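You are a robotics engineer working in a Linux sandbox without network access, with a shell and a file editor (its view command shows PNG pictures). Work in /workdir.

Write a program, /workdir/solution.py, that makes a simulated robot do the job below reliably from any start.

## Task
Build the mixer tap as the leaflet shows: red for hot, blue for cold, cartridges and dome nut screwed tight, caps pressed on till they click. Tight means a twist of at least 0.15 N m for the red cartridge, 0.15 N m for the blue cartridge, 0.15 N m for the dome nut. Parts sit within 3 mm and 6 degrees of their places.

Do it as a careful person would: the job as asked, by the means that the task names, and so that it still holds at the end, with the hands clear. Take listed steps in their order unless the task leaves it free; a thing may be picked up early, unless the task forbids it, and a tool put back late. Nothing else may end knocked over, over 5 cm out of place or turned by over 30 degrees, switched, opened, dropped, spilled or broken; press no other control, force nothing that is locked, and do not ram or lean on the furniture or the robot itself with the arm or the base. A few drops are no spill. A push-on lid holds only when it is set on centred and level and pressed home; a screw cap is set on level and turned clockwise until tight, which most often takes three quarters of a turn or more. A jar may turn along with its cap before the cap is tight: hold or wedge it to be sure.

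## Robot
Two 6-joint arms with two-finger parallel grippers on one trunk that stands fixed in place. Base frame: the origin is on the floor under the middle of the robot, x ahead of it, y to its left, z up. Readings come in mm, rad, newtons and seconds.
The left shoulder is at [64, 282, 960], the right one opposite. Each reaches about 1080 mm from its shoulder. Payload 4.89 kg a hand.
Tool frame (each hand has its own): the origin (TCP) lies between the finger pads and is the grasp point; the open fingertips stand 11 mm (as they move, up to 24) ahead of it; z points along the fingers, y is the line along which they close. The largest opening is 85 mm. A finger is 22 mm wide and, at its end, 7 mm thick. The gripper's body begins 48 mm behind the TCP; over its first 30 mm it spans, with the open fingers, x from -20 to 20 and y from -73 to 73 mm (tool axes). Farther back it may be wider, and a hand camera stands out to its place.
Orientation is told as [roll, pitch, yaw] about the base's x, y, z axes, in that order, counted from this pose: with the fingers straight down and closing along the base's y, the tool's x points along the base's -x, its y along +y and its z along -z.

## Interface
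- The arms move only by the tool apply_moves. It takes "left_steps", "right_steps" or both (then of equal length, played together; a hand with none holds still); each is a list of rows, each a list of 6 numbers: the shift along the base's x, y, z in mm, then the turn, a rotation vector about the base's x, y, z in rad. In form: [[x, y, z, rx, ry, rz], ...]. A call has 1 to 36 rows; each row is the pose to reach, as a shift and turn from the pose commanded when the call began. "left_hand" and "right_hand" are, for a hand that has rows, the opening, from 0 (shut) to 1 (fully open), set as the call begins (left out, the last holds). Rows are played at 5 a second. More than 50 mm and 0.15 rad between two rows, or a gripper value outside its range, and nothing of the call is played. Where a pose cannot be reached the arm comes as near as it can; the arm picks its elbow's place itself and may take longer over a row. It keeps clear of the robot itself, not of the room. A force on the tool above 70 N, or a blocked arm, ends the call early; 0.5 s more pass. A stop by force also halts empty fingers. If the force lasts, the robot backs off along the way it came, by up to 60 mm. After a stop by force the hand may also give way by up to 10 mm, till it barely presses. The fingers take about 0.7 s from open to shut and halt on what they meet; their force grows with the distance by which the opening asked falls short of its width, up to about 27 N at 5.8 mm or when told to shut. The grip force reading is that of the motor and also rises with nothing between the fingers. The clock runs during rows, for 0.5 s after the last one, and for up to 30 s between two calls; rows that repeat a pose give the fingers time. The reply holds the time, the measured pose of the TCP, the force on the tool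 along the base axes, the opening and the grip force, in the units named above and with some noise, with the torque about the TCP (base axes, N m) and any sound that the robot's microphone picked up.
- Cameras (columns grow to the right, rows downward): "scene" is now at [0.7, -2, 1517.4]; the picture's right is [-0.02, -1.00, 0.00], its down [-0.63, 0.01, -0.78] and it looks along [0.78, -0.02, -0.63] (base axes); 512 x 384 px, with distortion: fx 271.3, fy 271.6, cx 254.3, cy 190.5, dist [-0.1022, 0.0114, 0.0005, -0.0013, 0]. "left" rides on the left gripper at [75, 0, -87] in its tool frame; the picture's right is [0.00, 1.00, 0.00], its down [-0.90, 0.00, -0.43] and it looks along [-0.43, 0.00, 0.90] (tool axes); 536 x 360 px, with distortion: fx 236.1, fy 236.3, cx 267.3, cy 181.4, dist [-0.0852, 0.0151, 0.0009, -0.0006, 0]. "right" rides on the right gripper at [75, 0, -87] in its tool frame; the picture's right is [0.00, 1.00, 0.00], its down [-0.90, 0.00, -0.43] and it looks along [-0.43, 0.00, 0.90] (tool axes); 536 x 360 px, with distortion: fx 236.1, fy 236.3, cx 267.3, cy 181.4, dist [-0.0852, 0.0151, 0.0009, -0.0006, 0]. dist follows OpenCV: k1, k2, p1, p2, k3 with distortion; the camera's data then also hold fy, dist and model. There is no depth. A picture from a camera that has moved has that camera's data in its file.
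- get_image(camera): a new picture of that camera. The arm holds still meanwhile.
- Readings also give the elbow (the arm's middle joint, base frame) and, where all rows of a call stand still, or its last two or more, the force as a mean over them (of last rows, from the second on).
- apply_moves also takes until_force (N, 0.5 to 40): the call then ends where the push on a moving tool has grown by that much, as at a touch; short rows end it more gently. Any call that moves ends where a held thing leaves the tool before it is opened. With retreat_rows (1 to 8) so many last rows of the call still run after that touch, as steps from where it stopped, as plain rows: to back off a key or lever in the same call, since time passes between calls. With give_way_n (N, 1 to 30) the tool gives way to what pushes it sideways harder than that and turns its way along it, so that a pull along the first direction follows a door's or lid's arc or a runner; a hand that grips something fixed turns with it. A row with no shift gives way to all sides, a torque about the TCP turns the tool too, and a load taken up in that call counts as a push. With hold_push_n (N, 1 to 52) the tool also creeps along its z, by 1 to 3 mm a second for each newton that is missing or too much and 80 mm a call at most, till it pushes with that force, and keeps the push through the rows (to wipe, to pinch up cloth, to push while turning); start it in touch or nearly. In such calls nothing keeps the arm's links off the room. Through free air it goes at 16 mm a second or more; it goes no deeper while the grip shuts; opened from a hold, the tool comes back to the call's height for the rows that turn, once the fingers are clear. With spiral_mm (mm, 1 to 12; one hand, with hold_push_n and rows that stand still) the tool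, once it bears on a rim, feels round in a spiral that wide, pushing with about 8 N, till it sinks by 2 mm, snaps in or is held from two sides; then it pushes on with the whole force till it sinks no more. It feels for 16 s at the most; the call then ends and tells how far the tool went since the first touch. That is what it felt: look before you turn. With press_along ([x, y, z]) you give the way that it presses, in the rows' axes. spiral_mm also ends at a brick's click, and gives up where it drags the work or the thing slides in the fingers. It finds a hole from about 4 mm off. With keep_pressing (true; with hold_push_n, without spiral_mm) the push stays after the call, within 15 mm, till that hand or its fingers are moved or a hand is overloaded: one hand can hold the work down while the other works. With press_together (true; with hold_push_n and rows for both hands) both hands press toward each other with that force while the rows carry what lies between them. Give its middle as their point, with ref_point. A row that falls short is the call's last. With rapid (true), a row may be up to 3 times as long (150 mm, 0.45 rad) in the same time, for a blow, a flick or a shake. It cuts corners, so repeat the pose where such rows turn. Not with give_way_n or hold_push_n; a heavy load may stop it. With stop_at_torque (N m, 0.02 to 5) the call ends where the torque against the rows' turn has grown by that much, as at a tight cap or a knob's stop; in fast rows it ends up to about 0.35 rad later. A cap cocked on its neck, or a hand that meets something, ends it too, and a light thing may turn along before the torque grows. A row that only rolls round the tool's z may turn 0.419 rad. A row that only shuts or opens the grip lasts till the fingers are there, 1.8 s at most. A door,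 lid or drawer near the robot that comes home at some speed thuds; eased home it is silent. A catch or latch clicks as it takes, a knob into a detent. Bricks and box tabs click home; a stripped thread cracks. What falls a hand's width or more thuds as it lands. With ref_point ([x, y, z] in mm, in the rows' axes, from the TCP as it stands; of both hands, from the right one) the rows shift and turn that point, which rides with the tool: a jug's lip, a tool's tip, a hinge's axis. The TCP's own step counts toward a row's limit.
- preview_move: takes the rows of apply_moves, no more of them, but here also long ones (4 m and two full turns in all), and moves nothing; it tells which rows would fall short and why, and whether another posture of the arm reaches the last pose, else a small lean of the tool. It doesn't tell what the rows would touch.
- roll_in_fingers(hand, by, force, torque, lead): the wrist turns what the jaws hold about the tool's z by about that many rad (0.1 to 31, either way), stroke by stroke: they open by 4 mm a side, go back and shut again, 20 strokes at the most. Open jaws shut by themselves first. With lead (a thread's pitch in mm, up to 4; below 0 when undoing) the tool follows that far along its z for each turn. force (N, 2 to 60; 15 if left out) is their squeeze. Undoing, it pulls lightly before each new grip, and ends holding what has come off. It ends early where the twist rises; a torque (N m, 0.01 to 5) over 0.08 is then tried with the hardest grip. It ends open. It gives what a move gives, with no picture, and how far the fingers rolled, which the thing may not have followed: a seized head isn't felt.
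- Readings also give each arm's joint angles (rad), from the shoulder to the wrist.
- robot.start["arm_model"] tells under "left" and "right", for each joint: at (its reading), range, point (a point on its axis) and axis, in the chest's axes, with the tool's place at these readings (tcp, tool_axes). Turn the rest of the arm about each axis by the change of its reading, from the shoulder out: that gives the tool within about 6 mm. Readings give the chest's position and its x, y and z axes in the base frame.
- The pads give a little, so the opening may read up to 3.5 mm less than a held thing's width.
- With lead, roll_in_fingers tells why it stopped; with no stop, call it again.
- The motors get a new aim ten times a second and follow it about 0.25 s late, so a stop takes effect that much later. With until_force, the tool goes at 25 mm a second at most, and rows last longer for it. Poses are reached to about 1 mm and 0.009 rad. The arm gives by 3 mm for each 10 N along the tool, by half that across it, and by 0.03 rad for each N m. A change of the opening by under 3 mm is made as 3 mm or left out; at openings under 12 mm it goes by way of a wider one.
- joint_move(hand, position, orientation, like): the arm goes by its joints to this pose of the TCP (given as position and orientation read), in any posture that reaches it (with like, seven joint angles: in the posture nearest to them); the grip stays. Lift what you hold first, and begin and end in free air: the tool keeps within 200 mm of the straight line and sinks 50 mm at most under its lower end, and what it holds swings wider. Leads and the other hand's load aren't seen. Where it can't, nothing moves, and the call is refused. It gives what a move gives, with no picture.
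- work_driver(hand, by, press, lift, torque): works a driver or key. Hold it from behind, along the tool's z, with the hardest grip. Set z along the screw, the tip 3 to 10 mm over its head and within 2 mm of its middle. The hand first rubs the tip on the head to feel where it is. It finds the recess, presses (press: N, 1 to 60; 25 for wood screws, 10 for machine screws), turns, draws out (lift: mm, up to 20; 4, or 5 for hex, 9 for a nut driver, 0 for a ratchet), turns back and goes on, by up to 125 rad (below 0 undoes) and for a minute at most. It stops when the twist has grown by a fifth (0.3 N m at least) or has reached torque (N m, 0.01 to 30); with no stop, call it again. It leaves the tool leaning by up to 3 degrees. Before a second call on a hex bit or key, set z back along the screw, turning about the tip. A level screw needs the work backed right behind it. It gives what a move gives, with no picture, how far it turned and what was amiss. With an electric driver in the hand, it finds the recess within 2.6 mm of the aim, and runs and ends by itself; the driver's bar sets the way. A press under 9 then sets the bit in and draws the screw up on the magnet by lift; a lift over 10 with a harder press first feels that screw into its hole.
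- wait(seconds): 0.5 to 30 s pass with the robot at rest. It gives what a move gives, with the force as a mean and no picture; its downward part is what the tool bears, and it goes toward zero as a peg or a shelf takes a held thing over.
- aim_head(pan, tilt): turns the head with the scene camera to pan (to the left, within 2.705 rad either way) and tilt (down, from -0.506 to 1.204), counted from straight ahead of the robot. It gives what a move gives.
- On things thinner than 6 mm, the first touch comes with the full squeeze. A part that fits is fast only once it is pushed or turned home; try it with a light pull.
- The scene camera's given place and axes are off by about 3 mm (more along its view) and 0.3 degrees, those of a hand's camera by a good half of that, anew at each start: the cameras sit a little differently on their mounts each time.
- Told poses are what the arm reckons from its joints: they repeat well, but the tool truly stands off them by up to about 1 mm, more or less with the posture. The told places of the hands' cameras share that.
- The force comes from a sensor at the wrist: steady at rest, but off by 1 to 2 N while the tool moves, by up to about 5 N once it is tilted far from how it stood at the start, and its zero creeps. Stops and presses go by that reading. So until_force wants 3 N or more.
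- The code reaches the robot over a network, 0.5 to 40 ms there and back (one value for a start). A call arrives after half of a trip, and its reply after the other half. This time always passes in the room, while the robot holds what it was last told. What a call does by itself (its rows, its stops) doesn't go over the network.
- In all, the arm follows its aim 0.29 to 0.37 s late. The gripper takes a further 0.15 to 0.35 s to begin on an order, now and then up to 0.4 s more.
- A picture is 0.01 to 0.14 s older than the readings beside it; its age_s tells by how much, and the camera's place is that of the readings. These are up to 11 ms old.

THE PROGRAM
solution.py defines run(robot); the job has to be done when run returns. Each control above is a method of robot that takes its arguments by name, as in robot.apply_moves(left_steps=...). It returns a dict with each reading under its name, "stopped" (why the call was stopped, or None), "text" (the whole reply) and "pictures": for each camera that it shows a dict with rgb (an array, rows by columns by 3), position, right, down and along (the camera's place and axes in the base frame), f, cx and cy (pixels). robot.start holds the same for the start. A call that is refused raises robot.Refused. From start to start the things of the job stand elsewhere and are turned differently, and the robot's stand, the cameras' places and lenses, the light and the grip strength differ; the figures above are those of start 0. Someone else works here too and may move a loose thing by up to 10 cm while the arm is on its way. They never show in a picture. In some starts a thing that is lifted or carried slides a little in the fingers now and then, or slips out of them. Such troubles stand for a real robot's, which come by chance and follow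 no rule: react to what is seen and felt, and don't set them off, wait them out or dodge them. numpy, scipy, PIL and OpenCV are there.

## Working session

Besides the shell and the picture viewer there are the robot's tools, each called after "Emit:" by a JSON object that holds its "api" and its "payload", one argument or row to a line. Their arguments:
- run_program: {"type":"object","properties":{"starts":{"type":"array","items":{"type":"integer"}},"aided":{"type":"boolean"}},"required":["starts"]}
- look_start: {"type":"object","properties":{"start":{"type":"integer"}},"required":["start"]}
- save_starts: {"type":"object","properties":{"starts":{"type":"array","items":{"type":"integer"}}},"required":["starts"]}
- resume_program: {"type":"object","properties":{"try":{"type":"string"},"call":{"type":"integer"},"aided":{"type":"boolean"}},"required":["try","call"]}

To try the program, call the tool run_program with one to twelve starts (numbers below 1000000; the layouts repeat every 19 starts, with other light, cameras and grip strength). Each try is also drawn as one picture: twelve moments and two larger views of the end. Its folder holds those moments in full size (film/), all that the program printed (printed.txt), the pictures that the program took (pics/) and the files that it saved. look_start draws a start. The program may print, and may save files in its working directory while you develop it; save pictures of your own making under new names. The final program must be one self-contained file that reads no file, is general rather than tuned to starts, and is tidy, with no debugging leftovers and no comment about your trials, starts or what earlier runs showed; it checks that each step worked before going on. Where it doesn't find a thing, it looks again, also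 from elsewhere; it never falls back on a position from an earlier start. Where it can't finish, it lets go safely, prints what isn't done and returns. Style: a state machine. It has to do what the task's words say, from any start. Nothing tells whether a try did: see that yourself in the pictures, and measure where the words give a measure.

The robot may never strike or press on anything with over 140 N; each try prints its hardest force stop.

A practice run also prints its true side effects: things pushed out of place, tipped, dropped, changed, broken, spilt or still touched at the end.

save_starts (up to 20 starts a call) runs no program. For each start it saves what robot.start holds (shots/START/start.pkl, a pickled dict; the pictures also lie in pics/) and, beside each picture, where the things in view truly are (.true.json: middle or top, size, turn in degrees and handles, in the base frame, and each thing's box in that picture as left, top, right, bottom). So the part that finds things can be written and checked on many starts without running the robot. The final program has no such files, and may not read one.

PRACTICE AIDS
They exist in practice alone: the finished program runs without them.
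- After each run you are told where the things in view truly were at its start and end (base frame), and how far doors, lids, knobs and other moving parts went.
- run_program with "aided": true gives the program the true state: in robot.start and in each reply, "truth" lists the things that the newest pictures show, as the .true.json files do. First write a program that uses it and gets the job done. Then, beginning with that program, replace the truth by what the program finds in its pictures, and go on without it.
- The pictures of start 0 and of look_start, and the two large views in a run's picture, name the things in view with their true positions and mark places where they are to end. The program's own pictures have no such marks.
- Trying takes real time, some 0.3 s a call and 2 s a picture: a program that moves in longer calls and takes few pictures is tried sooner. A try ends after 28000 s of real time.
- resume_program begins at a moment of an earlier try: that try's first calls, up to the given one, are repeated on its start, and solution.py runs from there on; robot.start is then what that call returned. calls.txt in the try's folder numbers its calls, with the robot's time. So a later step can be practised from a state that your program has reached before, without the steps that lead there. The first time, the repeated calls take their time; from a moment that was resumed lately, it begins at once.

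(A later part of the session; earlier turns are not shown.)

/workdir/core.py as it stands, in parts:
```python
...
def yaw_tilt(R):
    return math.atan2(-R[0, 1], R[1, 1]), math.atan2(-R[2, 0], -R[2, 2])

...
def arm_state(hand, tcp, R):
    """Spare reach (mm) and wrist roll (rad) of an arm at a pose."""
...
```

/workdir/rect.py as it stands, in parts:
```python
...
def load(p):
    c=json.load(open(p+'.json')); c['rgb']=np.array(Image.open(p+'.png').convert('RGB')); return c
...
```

View /tmp/a.png

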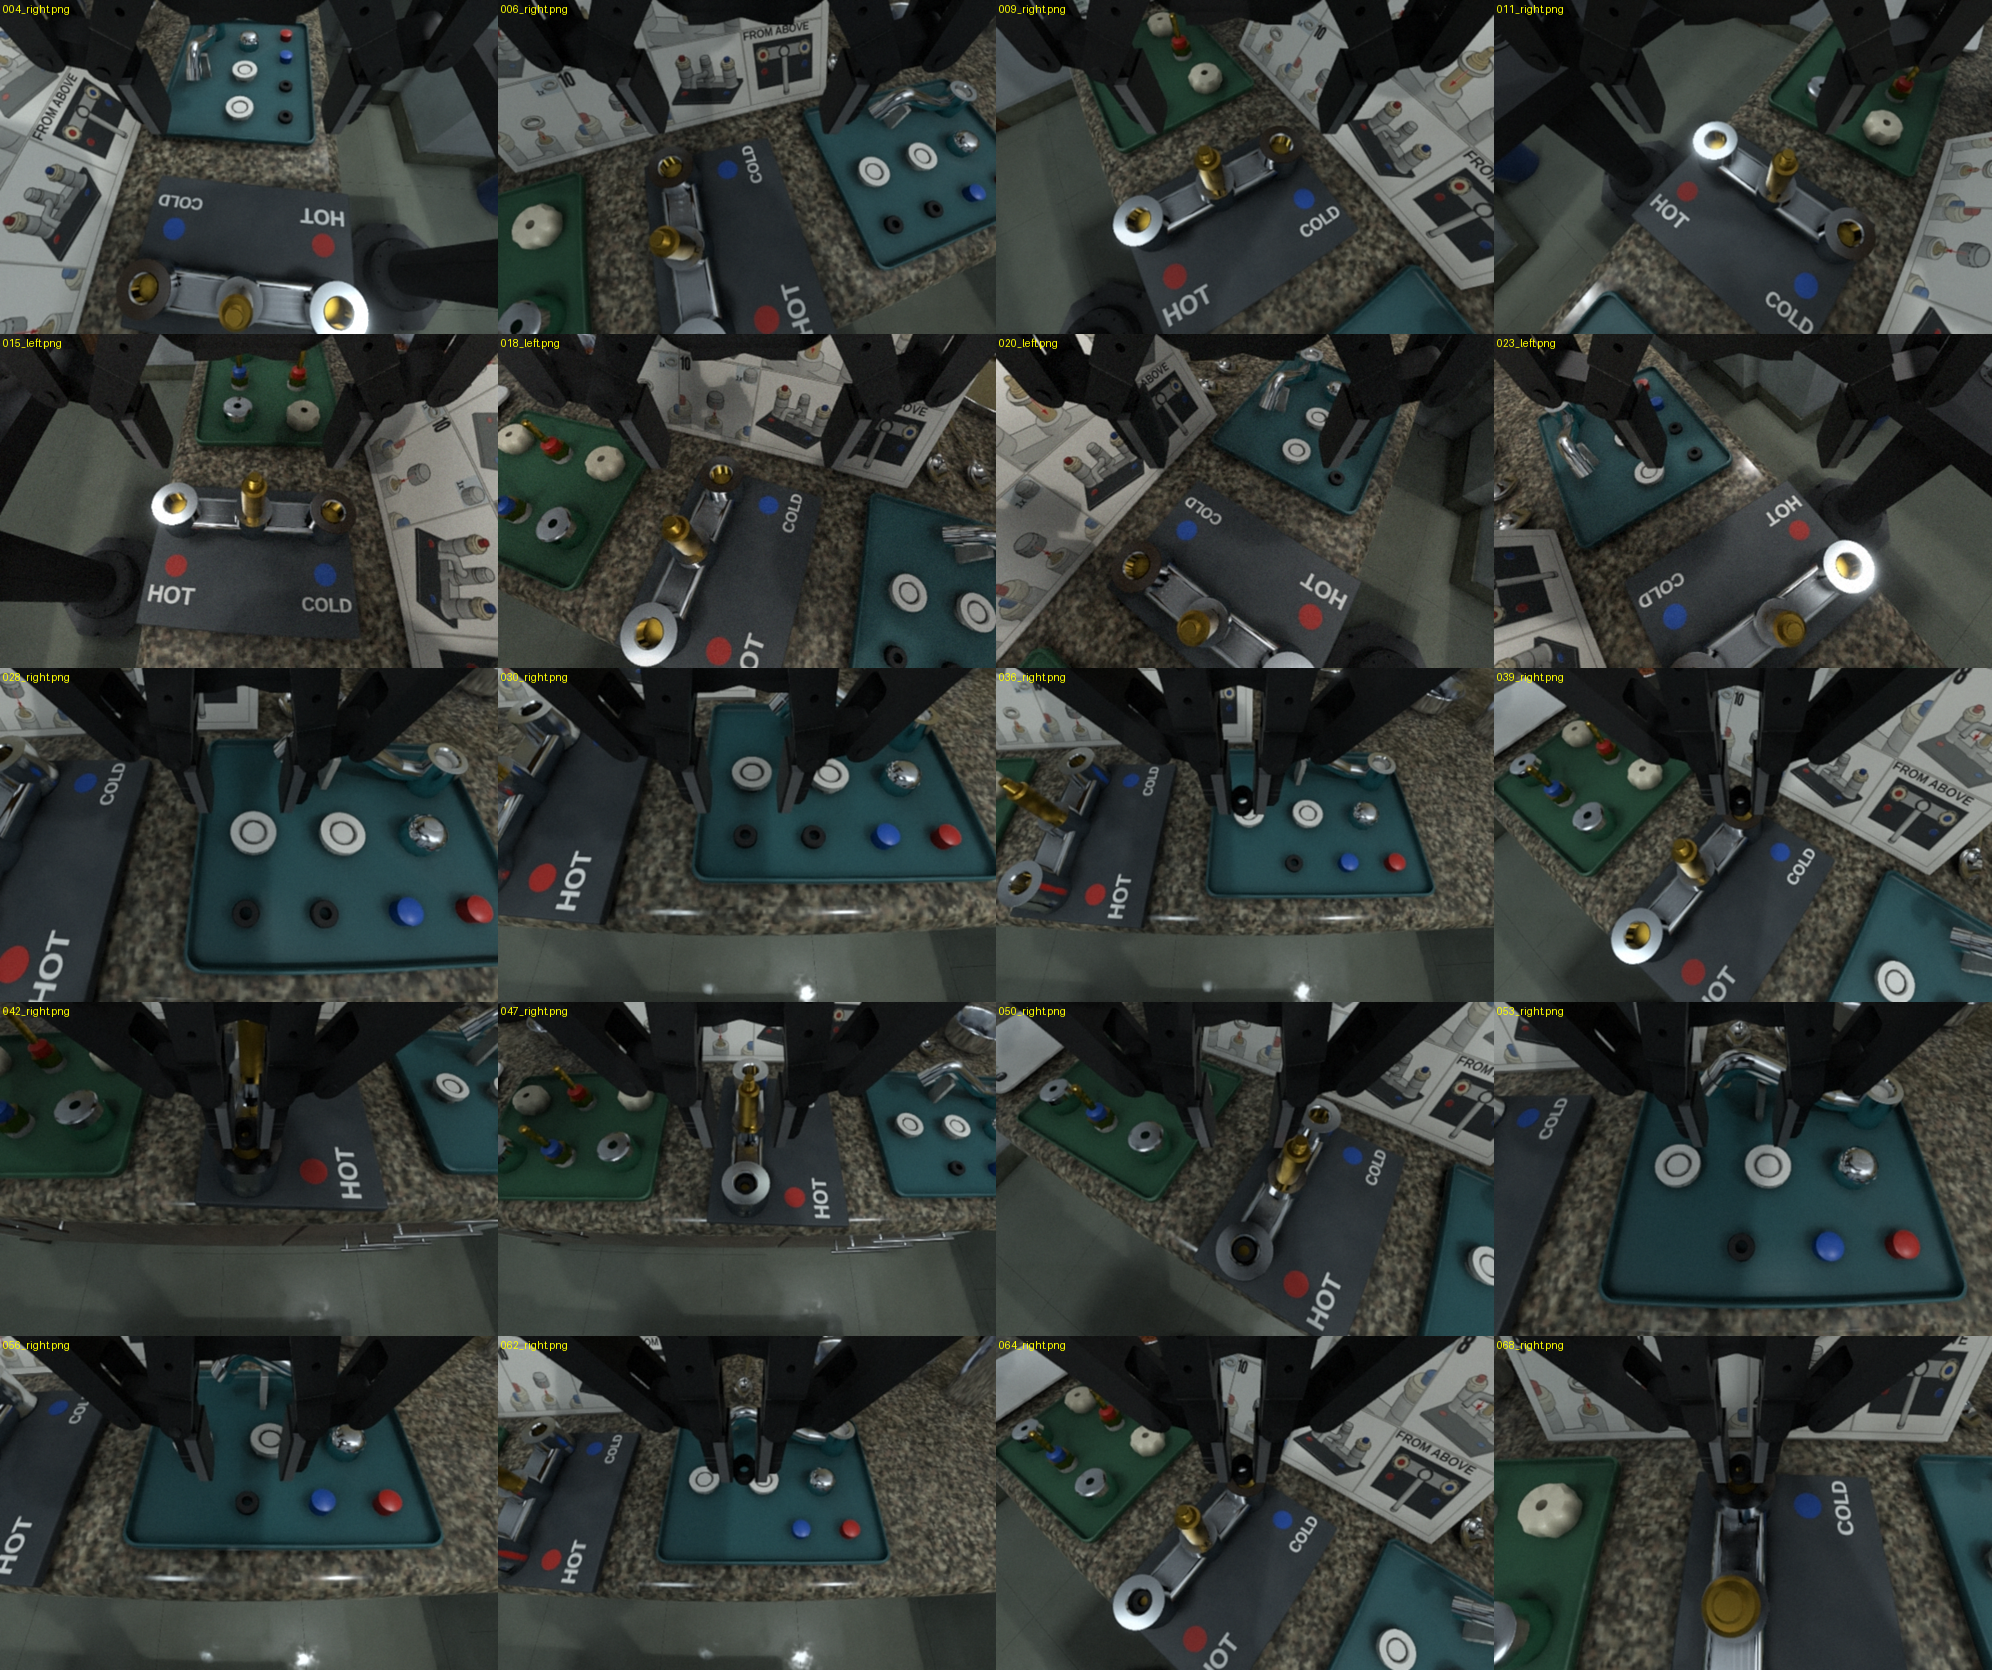

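View /tmp/b.png

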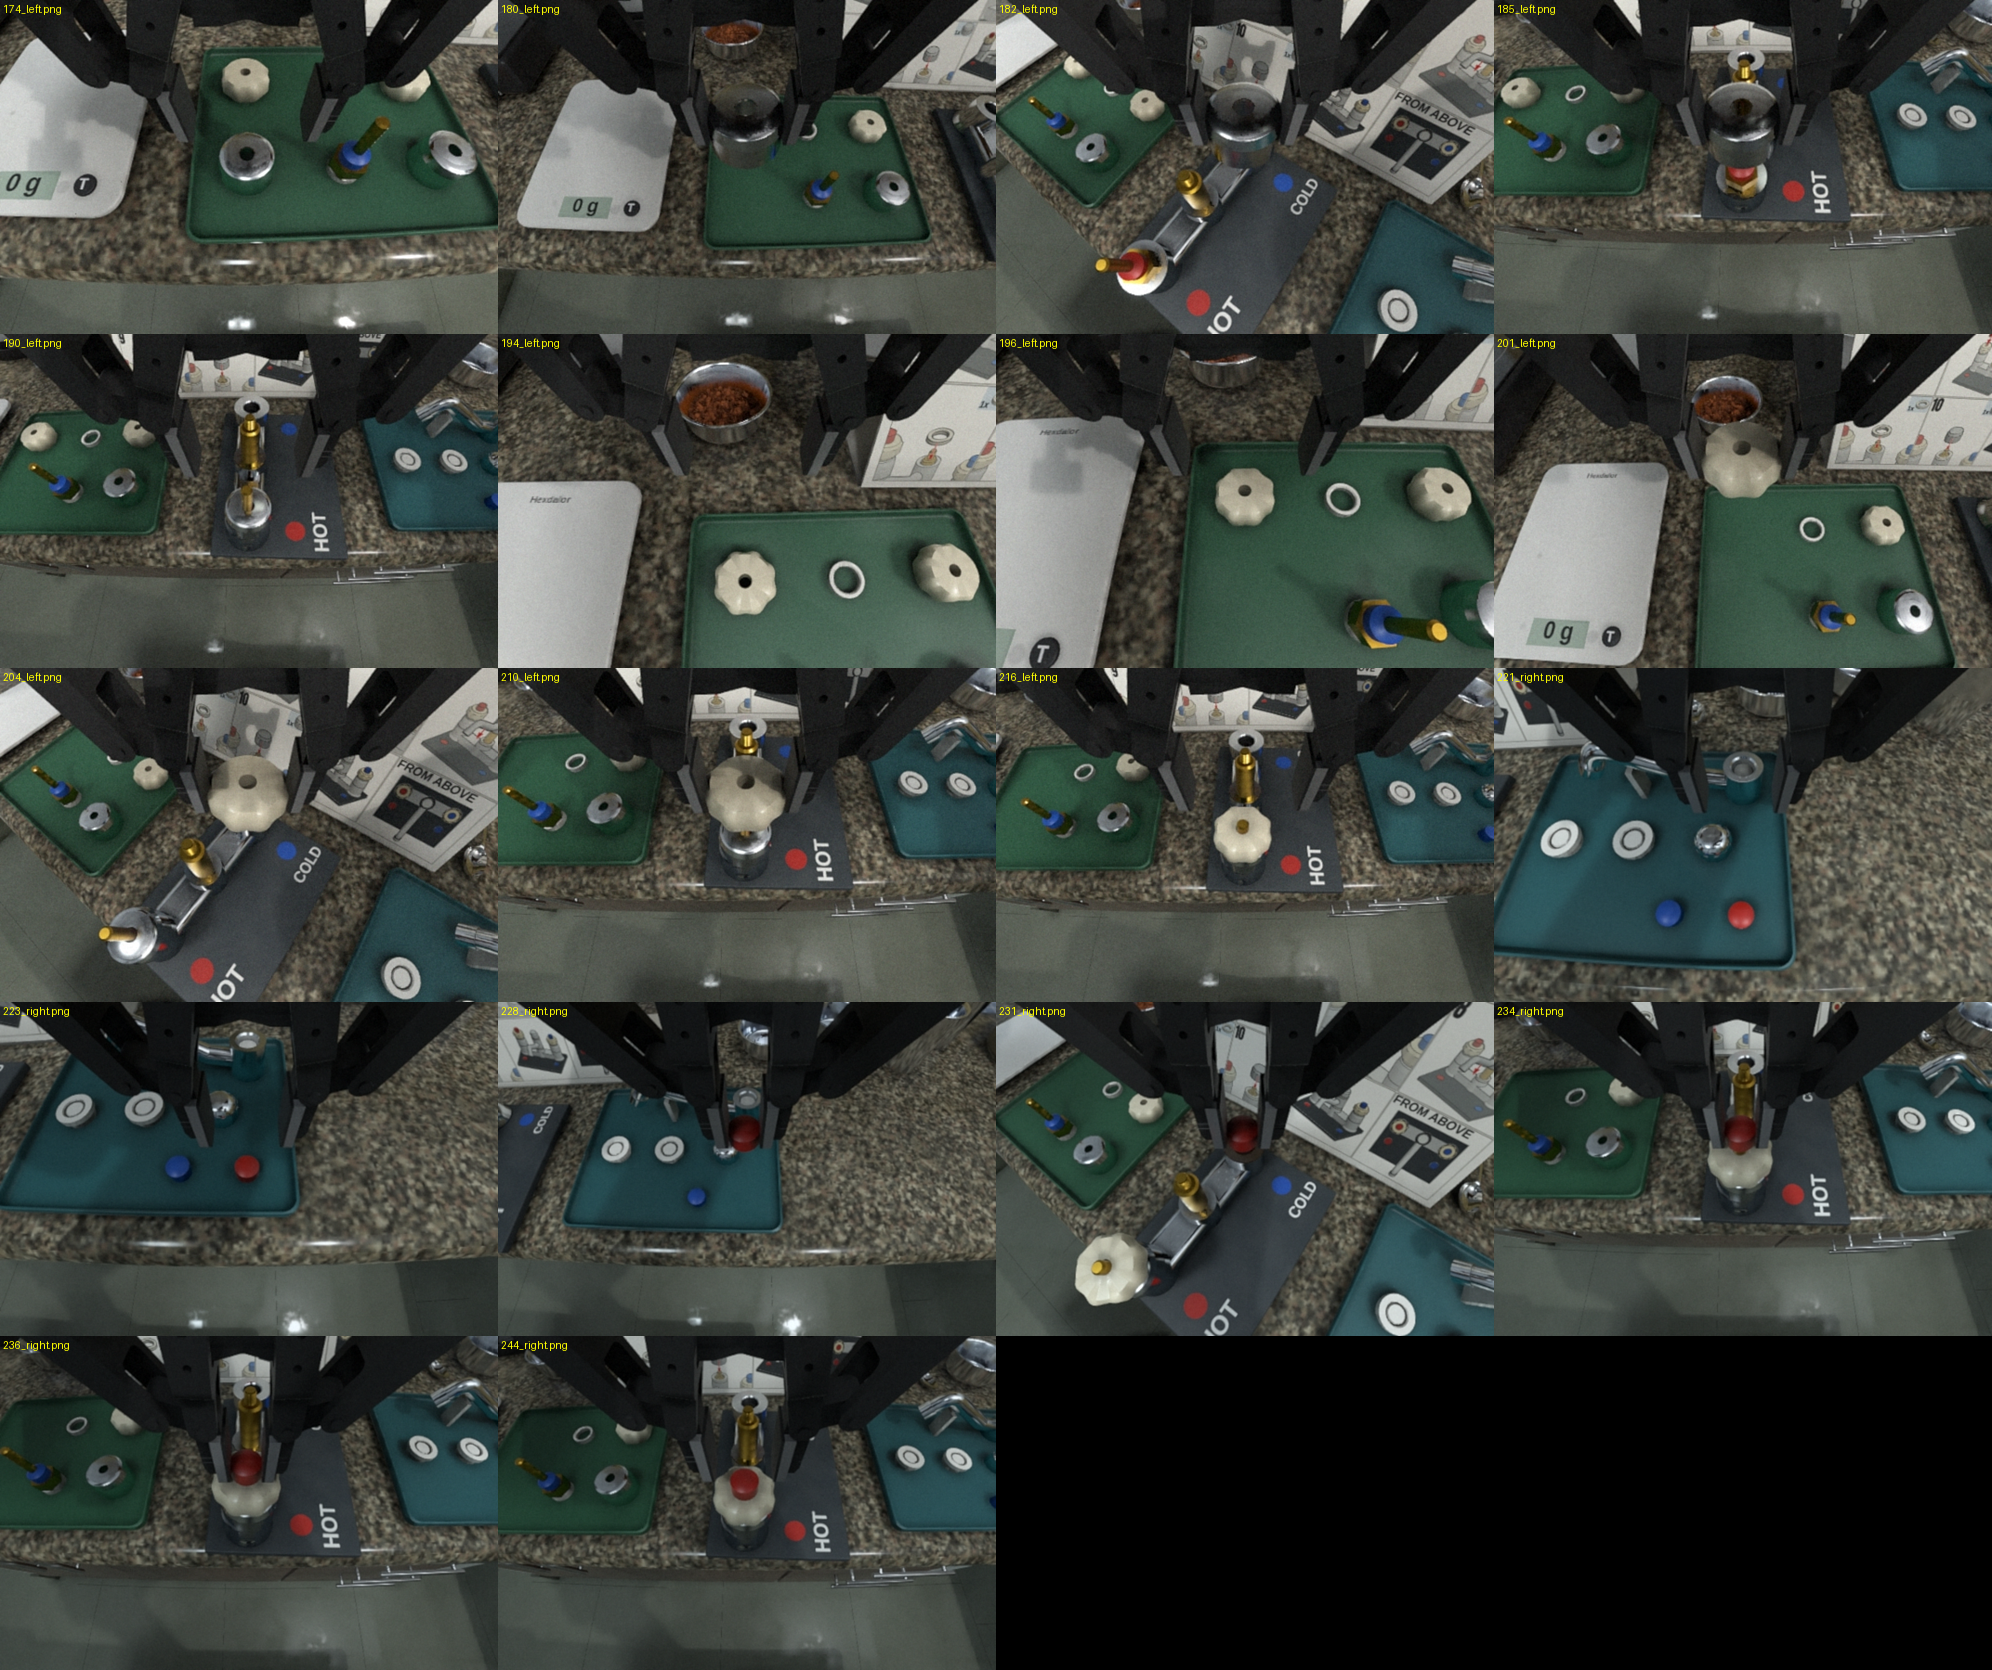

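```bash
cd /workdir; cat > chk.py <<'E'
import pickle
from core import *
for s in (0,5,13):
  st=pickle.load(open(f'shots/{s}/start.pkl','rb'))
  print(st['chest position'],st['chest axes'], [k for k in st if k not in('pictures',)]) if s==0 else print(st['chest position'],st['chest axes'])
  for h in ('left','right'):
    m=st['arm_model'][h]
    if s==0 and h=='left': print(m)
st=pickle.load(open('shots/0/start.pkl','rb'))
print(st['text'][:1500])
E
python chk.py
```

```text
[0.0, -0.0, 960.0] [[1.0, -0.0004, 0.0], [0.0004, 1.0, 0.0], [0.0, 0.0, 1.0]] ['stopped', 'text', 't', 'left_position', 'left_orientation', 'left_ft_force', 'left_wrist_torque', 'left_grip_width', 'left_grip_force', 'left_joint angles', 'left_elbow', 'right_position', 'right_orientation', 'right_ft_force', 'right_wrist_torque', 'right_grip_width', 'right_grip_force', 'right_joint angles', 'right_elbow', 'chest position', 'chest axes', 'head pan, tilt', 'arm_model']
{'at': [-0.02845, 0.01606, 0.0, 1.55963, 1.57446, 1.5708, -0.02862], 'range': [[-2.96706, 2.96706], [-1.65806, 1.95477], [0.0, 0.0], [0.03491, 2.86234], [-1.15192, 4.76475], [-2.96706, 2.96706], [-3.05433, 3.05433]], 'point': [[60.0, 420.0, 0.0], [63.9, 282.1, 0.0], [63.9, 282.1, 0.0], [67.0, 413.2, 424.9], [458.9, 424.3, 423.1], [462.5, 297.4, 423.1], [562.3, 300.2, 322.9]], 'axis': [[0.0, 0.0, -1.0], [-0.0284, 0.9996, 0.0], [0.0, 0.0, 0.0], [-0.0284, 0.9996, 0.0], [0.0284, -0.9996, 0.0], [0.9996, 0.0284, -0.0011], [0.0011, 0.0, 1.0]], 'slides': [False, False, False, False, False, False, False], 'tcp': [562.1, 300.2, 180.9], 'tool_axes': [[-1.0, 0.0003, 0.0011], [0.0003, 1.0, 0.0], [-0.0011, 0.0, -1.0]]}
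[0.0, -0.1, 960.0] [[1.0, -0.0004, 0.0], [0.0004, 1.0, 0.0], [0.0, 0.0, 1.0]]
[0.2, 0.0, 960.0] [[1.0, -0.0004, 0.0], [0.0004, 1.0, 0.0], [0.0, 0.0, 1.0]]
t: 0.0
left_position: [562.4, 300.2, 1141.0]
left_orientation: [0.0, 0.002, 0.0]
left_ft_force: [0.0, 0.0, 0.0]
left_wrist_torque: [0.0, 0.0, 0.0]
left_grip_width: 85.3
left_grip_force: 0.0
left_joint angles: [-0.028, 0.016, 0.0, 1.56, 1.574, 1.571, -0.028]
left_elbow: [67.0, 413.0, 1384.9]
right_position: [599.5, -276.6, 1161.5]
right_orientation: [0.0, 0.0, 0.0]
right_ft_force: [0.0, 0.0, 0.0]
right_wrist_torque: [0.0, 0.0, 0.0]
right_grip_width: 85.3
right_grip_force: 0.2
right_joint angles: [0.017, 0.119, 0.0, 1.396, 1.517, 1.571, 0.017]
right_elbow: [110.0, -412.1, 1381.9]
chest position: [0.0, -0.0, 960.0]
chest axes: [[1.0, -0.0004, 0.0], [0.0004, 1.0, 0.0], [0.0, 0.0, 1.0]]
head pan, tilt: [-0.023, 0.675]
```

```bash
cd /workdir; cut -c1-250 runs/010_start8/printed.txt | grep -v "^\[(" | head -70; head -5 runs/010_start8/calls.txt | cut -c1-200
```

```text
down 399.5 [679.8, -175.2, 893.5] [-0.002, 0.0, 1.206] F [0.1, 0.9, 0.2] T [-0.13, 0.02, 0.0] w 54.8 0.1  []
grip 401.0 [679.8, -175.2, 893.6] [-0.002, 0.0, 1.206] F [0.0, 0.9, 0.2] T [-0.13, 0.01, 0.0] w 34.3 35.5  []
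off [ 0.1  0.8 19.6]
lift 404.4 [678.8, -174.8, 1019.2] [0.005, 0.004, 1.197] F [-0.3, 0.7, 0.1] T [-0.08, -0.06, -0.03] w 34.3 36.2  []
body 2 [ 6.58195e+02  3.79050e+01 -3.50000e-02] [-0.01  0.02  0.02 -0.03]
err [0.49 0.29]
insert 416.9 [658.6, 37.9, 971.4] [0.0, -0.002, 1.4] F [-0.2, 1.1, -0.2] T [-0.27, 0.01, 0.0] w 34.3 35.7 stopped in row 13 (right hand): the force on the tool change []
err [ 0.39 -0.11]
open 418.1 [658.6, 37.9, 971.4] [0.0, -0.002, 1.4] F [-0.1, 1.3, -0.1] T [-0.16, 0.0, 0.0] w 49.1 0.0  []
down 429.4 [736.5, -340.3, 898.2] [0.003, 0.003, 1.55] F [-0.2, 0.6, 0.1] T [-0.08, -0.01, 0.01] w 55.1 0.0  []
grip 430.9 [736.6, -340.3, 898.3] [0.003, 0.003, 1.55] F [0.5, 0.5, 1.0] T [-0.11, 0.0, 0.02] w 34.8 35.8  []
off [-0.3 -0.2 18.3]
lift 434.3 [736.7, -340.4, 1020.3] [0.003, -0.005, 1.55] F [-0.7, 0.2, -2.3] T [-0.12, -0.12, -0.01] w 34.8 36.1  []
body 2 [ 6.58202e+02  3.80600e+01 -3.40000e-02] [-0.01  0.01  0.01 -0.01]
err [-0.01  0.14]
insert 450.1 [658.0, 37.8, 953.6] [0.0, -0.004, -1.611] F [-0.3, -0.1, -2.5] T [-0.03, -0.06, -0.01] w 34.8 36.4 stopped in row 30 (right hand): the force on the tool change []
err [-0.21 -0.56]
push8 451.6 [658.1, 38.1, 945.1] [0.003, -0.005, -1.611] F [-2.3, -1.7, 7.5] T [-0.03, -0.05, 0.01] w 34.8 35.6  []
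open 453.7 [658.2, 38.0, 945.4] [0.0, -0.003, -1.611] F [-0.1, 0.0, 0.5] T [0.02, 0.0, 0.02] w 49.7 0.1  []
down 466.9 [677.9, -245.3, 893.8] [0.0, 0.002, 1.202] F [-0.4, 0.3, 0.4] T [-0.02, -0.06, 0.0] w 55.6 0.1  []
grip 468.4 [677.9, -245.2, 894.0] [0.0, 0.002, 1.202] F [-0.3, 0.2, 0.3] T [-0.03, -0.05, 0.01] w 34.3 35.7  []
off [-0.2 -0.  20. ]
lift 471.8 [677.5, -245.8, 1020.3] [0.003, -0.005, 1.202] F [-0.4, 0.8, -0.7] T [-0.1, -0.05, -0.02] w 34.3 36.0  []
body 2 [ 6.57874e+02  3.78640e+01 -3.30000e-02] [-0.07  0.09  0.09 -0.14]
err [ 0.16 -0.35]
insert 482.7 [657.7, 37.5, 969.7] [0.0, -0.002, 1.4] F [-0.1, 0.8, 1.5] T [-0.11, -0.04, -0.01] w 34.3 35.6 stopped in row 17 (right hand): the force on the tool change []
err [-0.14 -0.15]
open 484.0 [657.7, 37.5, 969.7] [0.002, -0.002, 1.4] F [-0.3, 1.2, 0.7] T [-0.16, -0.04, 0.0] w 49.1 0.1  []
down 495.1 [677.8, -315.1, 891.0] [0.0, 0.002, 1.206] F [-0.5, 0.6, 0.1] T [-0.08, -0.06, 0.02] w 52.4 0.1  []
grip 497.2 [677.8, -315.1, 891.2] [0.0, 0.0, 1.206] F [-0.4, 1.0, 0.7] T [-0.11, -0.04, 0.02] w 32.4 35.8  []
off [-0.2 -0.2 16.2]
lift 500.6 [678.6, -315.0, 1019.8] [0.0, 0.0, 1.197] F [-0.2, 0.4, -1.1] T [-0.04, -0.04, -0.02] w 32.4 35.9  []
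body 2 [ 6.58041e+02  3.80600e+01 -3.30000e-02] [-0.01  0.01  0.01 -0.01]
err [-0.44 -0.29]
insert 510.0 [658.1, 37.2, 989.1] [-0.002, -0.003, 1.566] F [0.3, 0.4, 0.1] T [-0.08, -0.05, 0.0] w 32.4 35.9 stopped in row 7 (right hand): the force on the tool changed []
err [ 0.06 -0.69]
roll 518.7 [658.0, 37.4, 988.4] [0.0, -0.002, -1.571] F [-0.3, 0.5, 0.3] T [-0.06, -0.03, -0.01] w 48.9 0.0  ['fingers rolled: 3.142', 'strokes: 2']
roll 536.6 [657.8, 38.1, 988.3] [-0.004, -0.002, -1.572] F [-0.3, -0.3, -0.2] T [0.07, -0.02, -0.01] w 48.3 0.0  ['fingers rolled: 3.142', 'strokes: 2']
roll 554.9 [657.9, 36.7, 988.2] [0.002, -0.003, -1.571] F [-0.2, 0.7, -0.3] T [-0.06, -0.03, -0.01] w 48.3 0.1  ['fingers rolled: 3.142', 'strokes: 2']
roll 573.4 [657.8, 38.6, 987.5] [-0.002, -0.002, -1.567] F [-0.2, 0.0, 0.2] T [0.03, -0.03, -0.01] w 48.3 0.1  ['fingers rolled: 3.142', 'strokes: 2']
roll 591.3 [658.0, 36.5, 987.5] [-0.007, -0.004, -1.569] F [-0.4, 0.8, -0.1] T [-0.11, -0.06, 0.0] w 48.3 0.1  ['fingers rolled: 3.142', 'strokes: 2']
roll 608.9 [657.1, 38.3, 986.8] [-0.009, 0.0, -1.571] F [-0.4, -0.5, 0.1] T [0.08, -0.04, -0.01] w 48.3 0.0  ['fingers rolled: 3.142', 'strokes: 2']
roll 627.1 [658.1, 36.8, 986.4] [-0.012, 0.0, -1.565] F [-0.8, 0.4, 0.0] T [-0.05, -0.11, -0.01] w 48.3 0.1  ['fingers rolled: 3.142', 'strokes: 2']
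roll 644.7 [658.1, 37.9, 985.8] [-0.01, 0.004, -1.568] F [-0.3, 0.3, 0.2] T [-0.04, -0.05, 0.0] w 48.3 0.0  ['fingers rolled: 3.142', 'strokes: 2']
open 645.6 [658.1, 37.9, 985.8] [-0.01, 0.004, -1.568] F [-0.2, 0.6, 0.4] T [-0.08, -0.03, 0.0] w 48.3 0.0  []
1 1.7 s apply_moves
2 5.2 s apply_moves
3 5.2 s get_image
4 8.4 s apply_moves
5 8.4 s get_image
```

```bash
cd /workdir; cat > chk.py <<'E'
import pickle
from core import *
st=pickle.load(open('shots/0/start.pkl','rb'))
def fk(h,q):
    m=st['arm_model'][h]; p=np.array(m['tcp'],float); R=np.array(m['tool_axes'],float).T
    for i in reversed(range(7)):
        a=np.array(m['axis'][i],float)
        if not a.any(): continue
        Q=Rotation.from_rotvec(a/np.linalg.norm(a)*(q[i]-m['at'][i])).as_matrix(); c=np.array(m['point'][i])
        p=c+Q@(p-c); R=Q@R
    return p+[0,0,960],R
rng=np.random.default_rng(0)
for h in ('left','right'):
    m=st['arm_model'][h]; print(m['range'],m['at'])
    for k in range(6):
        q=np.array(m['at'])+rng.uniform(-1,1,7)*[.5,0,0,0,0,.4,3]
        q[3]=rng.uniform(.035,.8); q[1]=rng.uniform(.9,1.2); q[4]=m['at'][4]-(q[1]-m['at'][1])*-1+(q[3]-m['at'][3])+rng.uniform(-.4,.4)
        p,R=fk(h,q); sp,roll=arm_state(h,p,R)
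        print(h,q.round(2),p.round(),R[:,2].round(2),round(sp,1),round(816.5-math.sqrt(425**2+392**2+2*425*392*math.cos(q[3])),1),round(roll,3),'yaw',round(yaw_tilt(R)[0],2))
E
python chk.py
```

```text
[[-2.96706, 2.96706], [-1.65806, 1.95477], [0.0, 0.0], [0.03491, 2.86234], [-1.15192, 4.76475], [-2.96706, 2.96706], [-3.05433, 3.05433]] [-0.02845, 0.01606, 0.0, 1.55963, 1.57446, 1.5708, -0.02862]
left [0.11 1.06 0.   0.59 2.   1.9  0.61] [982. 264. 952.] [ 0.35  0.29 -0.89] 35.1 35.1 0.611 yaw 0.57
left [0.29 0.99 0.   0.45 1.38 1.31 2.15] [ 799.   -3. 1005.] [-0.13 -0.23 -0.96] 20.0 20.0 2.15 yaw 1.85
left [-0.5   1.11  0.    0.79  2.01  1.48  2.95] [907. 705. 800.] [ 0.15 -0.02 -0.99] 61.5 61.6 2.955 yaw -2.84
left [ 0.16  1.18  0.    0.72  1.78  1.42 -0.11] [858. 118. 748.] [-0.14 -0.13 -0.98] 51.2 51.1 -0.114 yaw -0.26
left [ 0.04  0.93  0.    0.51  1.7   1.88 -1.67] [ 941.  322. 1072.] [ 0.26  0.3  -0.92] 26.1 26.1 -1.666 yaw -1.71
left [ 0.26  0.97  0.    0.64  1.25  1.29 -0.33] [737.  33. 931.] [-0.4  -0.18 -0.9 ] 41.5 41.4 -0.327 yaw -0.48
[[-2.96706, 2.96706], [-1.65806, 1.95477], [0.0, 0.0], [0.03491, 2.86234], [-1.15192, 4.76475], [-2.96706, 2.96706], [-3.05433, 3.05433]] [0.01798, 0.11903, 0.0, 1.39714, 1.51687, 1.5708, 0.01815]
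right [-0.08  1.01  0.    0.76  1.45  1.71 -1.78] [ 831. -379.  851.] [-0.32 -0.11 -0.94] 57.0 57.0 1.785 yaw 1.72
right [0.15 1.18 0.   0.8  1.95 1.51 0.74] [ 875. -149.  719.] [-0.04  0.05 -1.  ] 63.3 63.3 -0.74 yaw -0.59
right [0.28 0.93 0.   0.75 1.87 1.76 1.29] [876. -97. 953.] [ 0.22 -0.13 -0.97] 55.9 55.9 -1.285 yaw -1.01
right [ 0.45  1.17  0.    0.78  2.2   1.94 -2.09] [861.  15. 790.] [ 0.37 -0.22 -0.9 ] 60.6 60.6 2.089 yaw 2.5
right [-0.    0.91  0.    0.75  1.85  1.6  -0.33] [ 930. -295.  966.] [ 0.19 -0.03 -0.98] 55.7 55.8 0.325 yaw 0.31
right [0.13 1.15 0.   0.09 0.89 1.58 2.59] [ 807. -188.  999.] [-0.33 -0.05 -0.94] 0.2 0.2 -2.593 yaw -2.48
```

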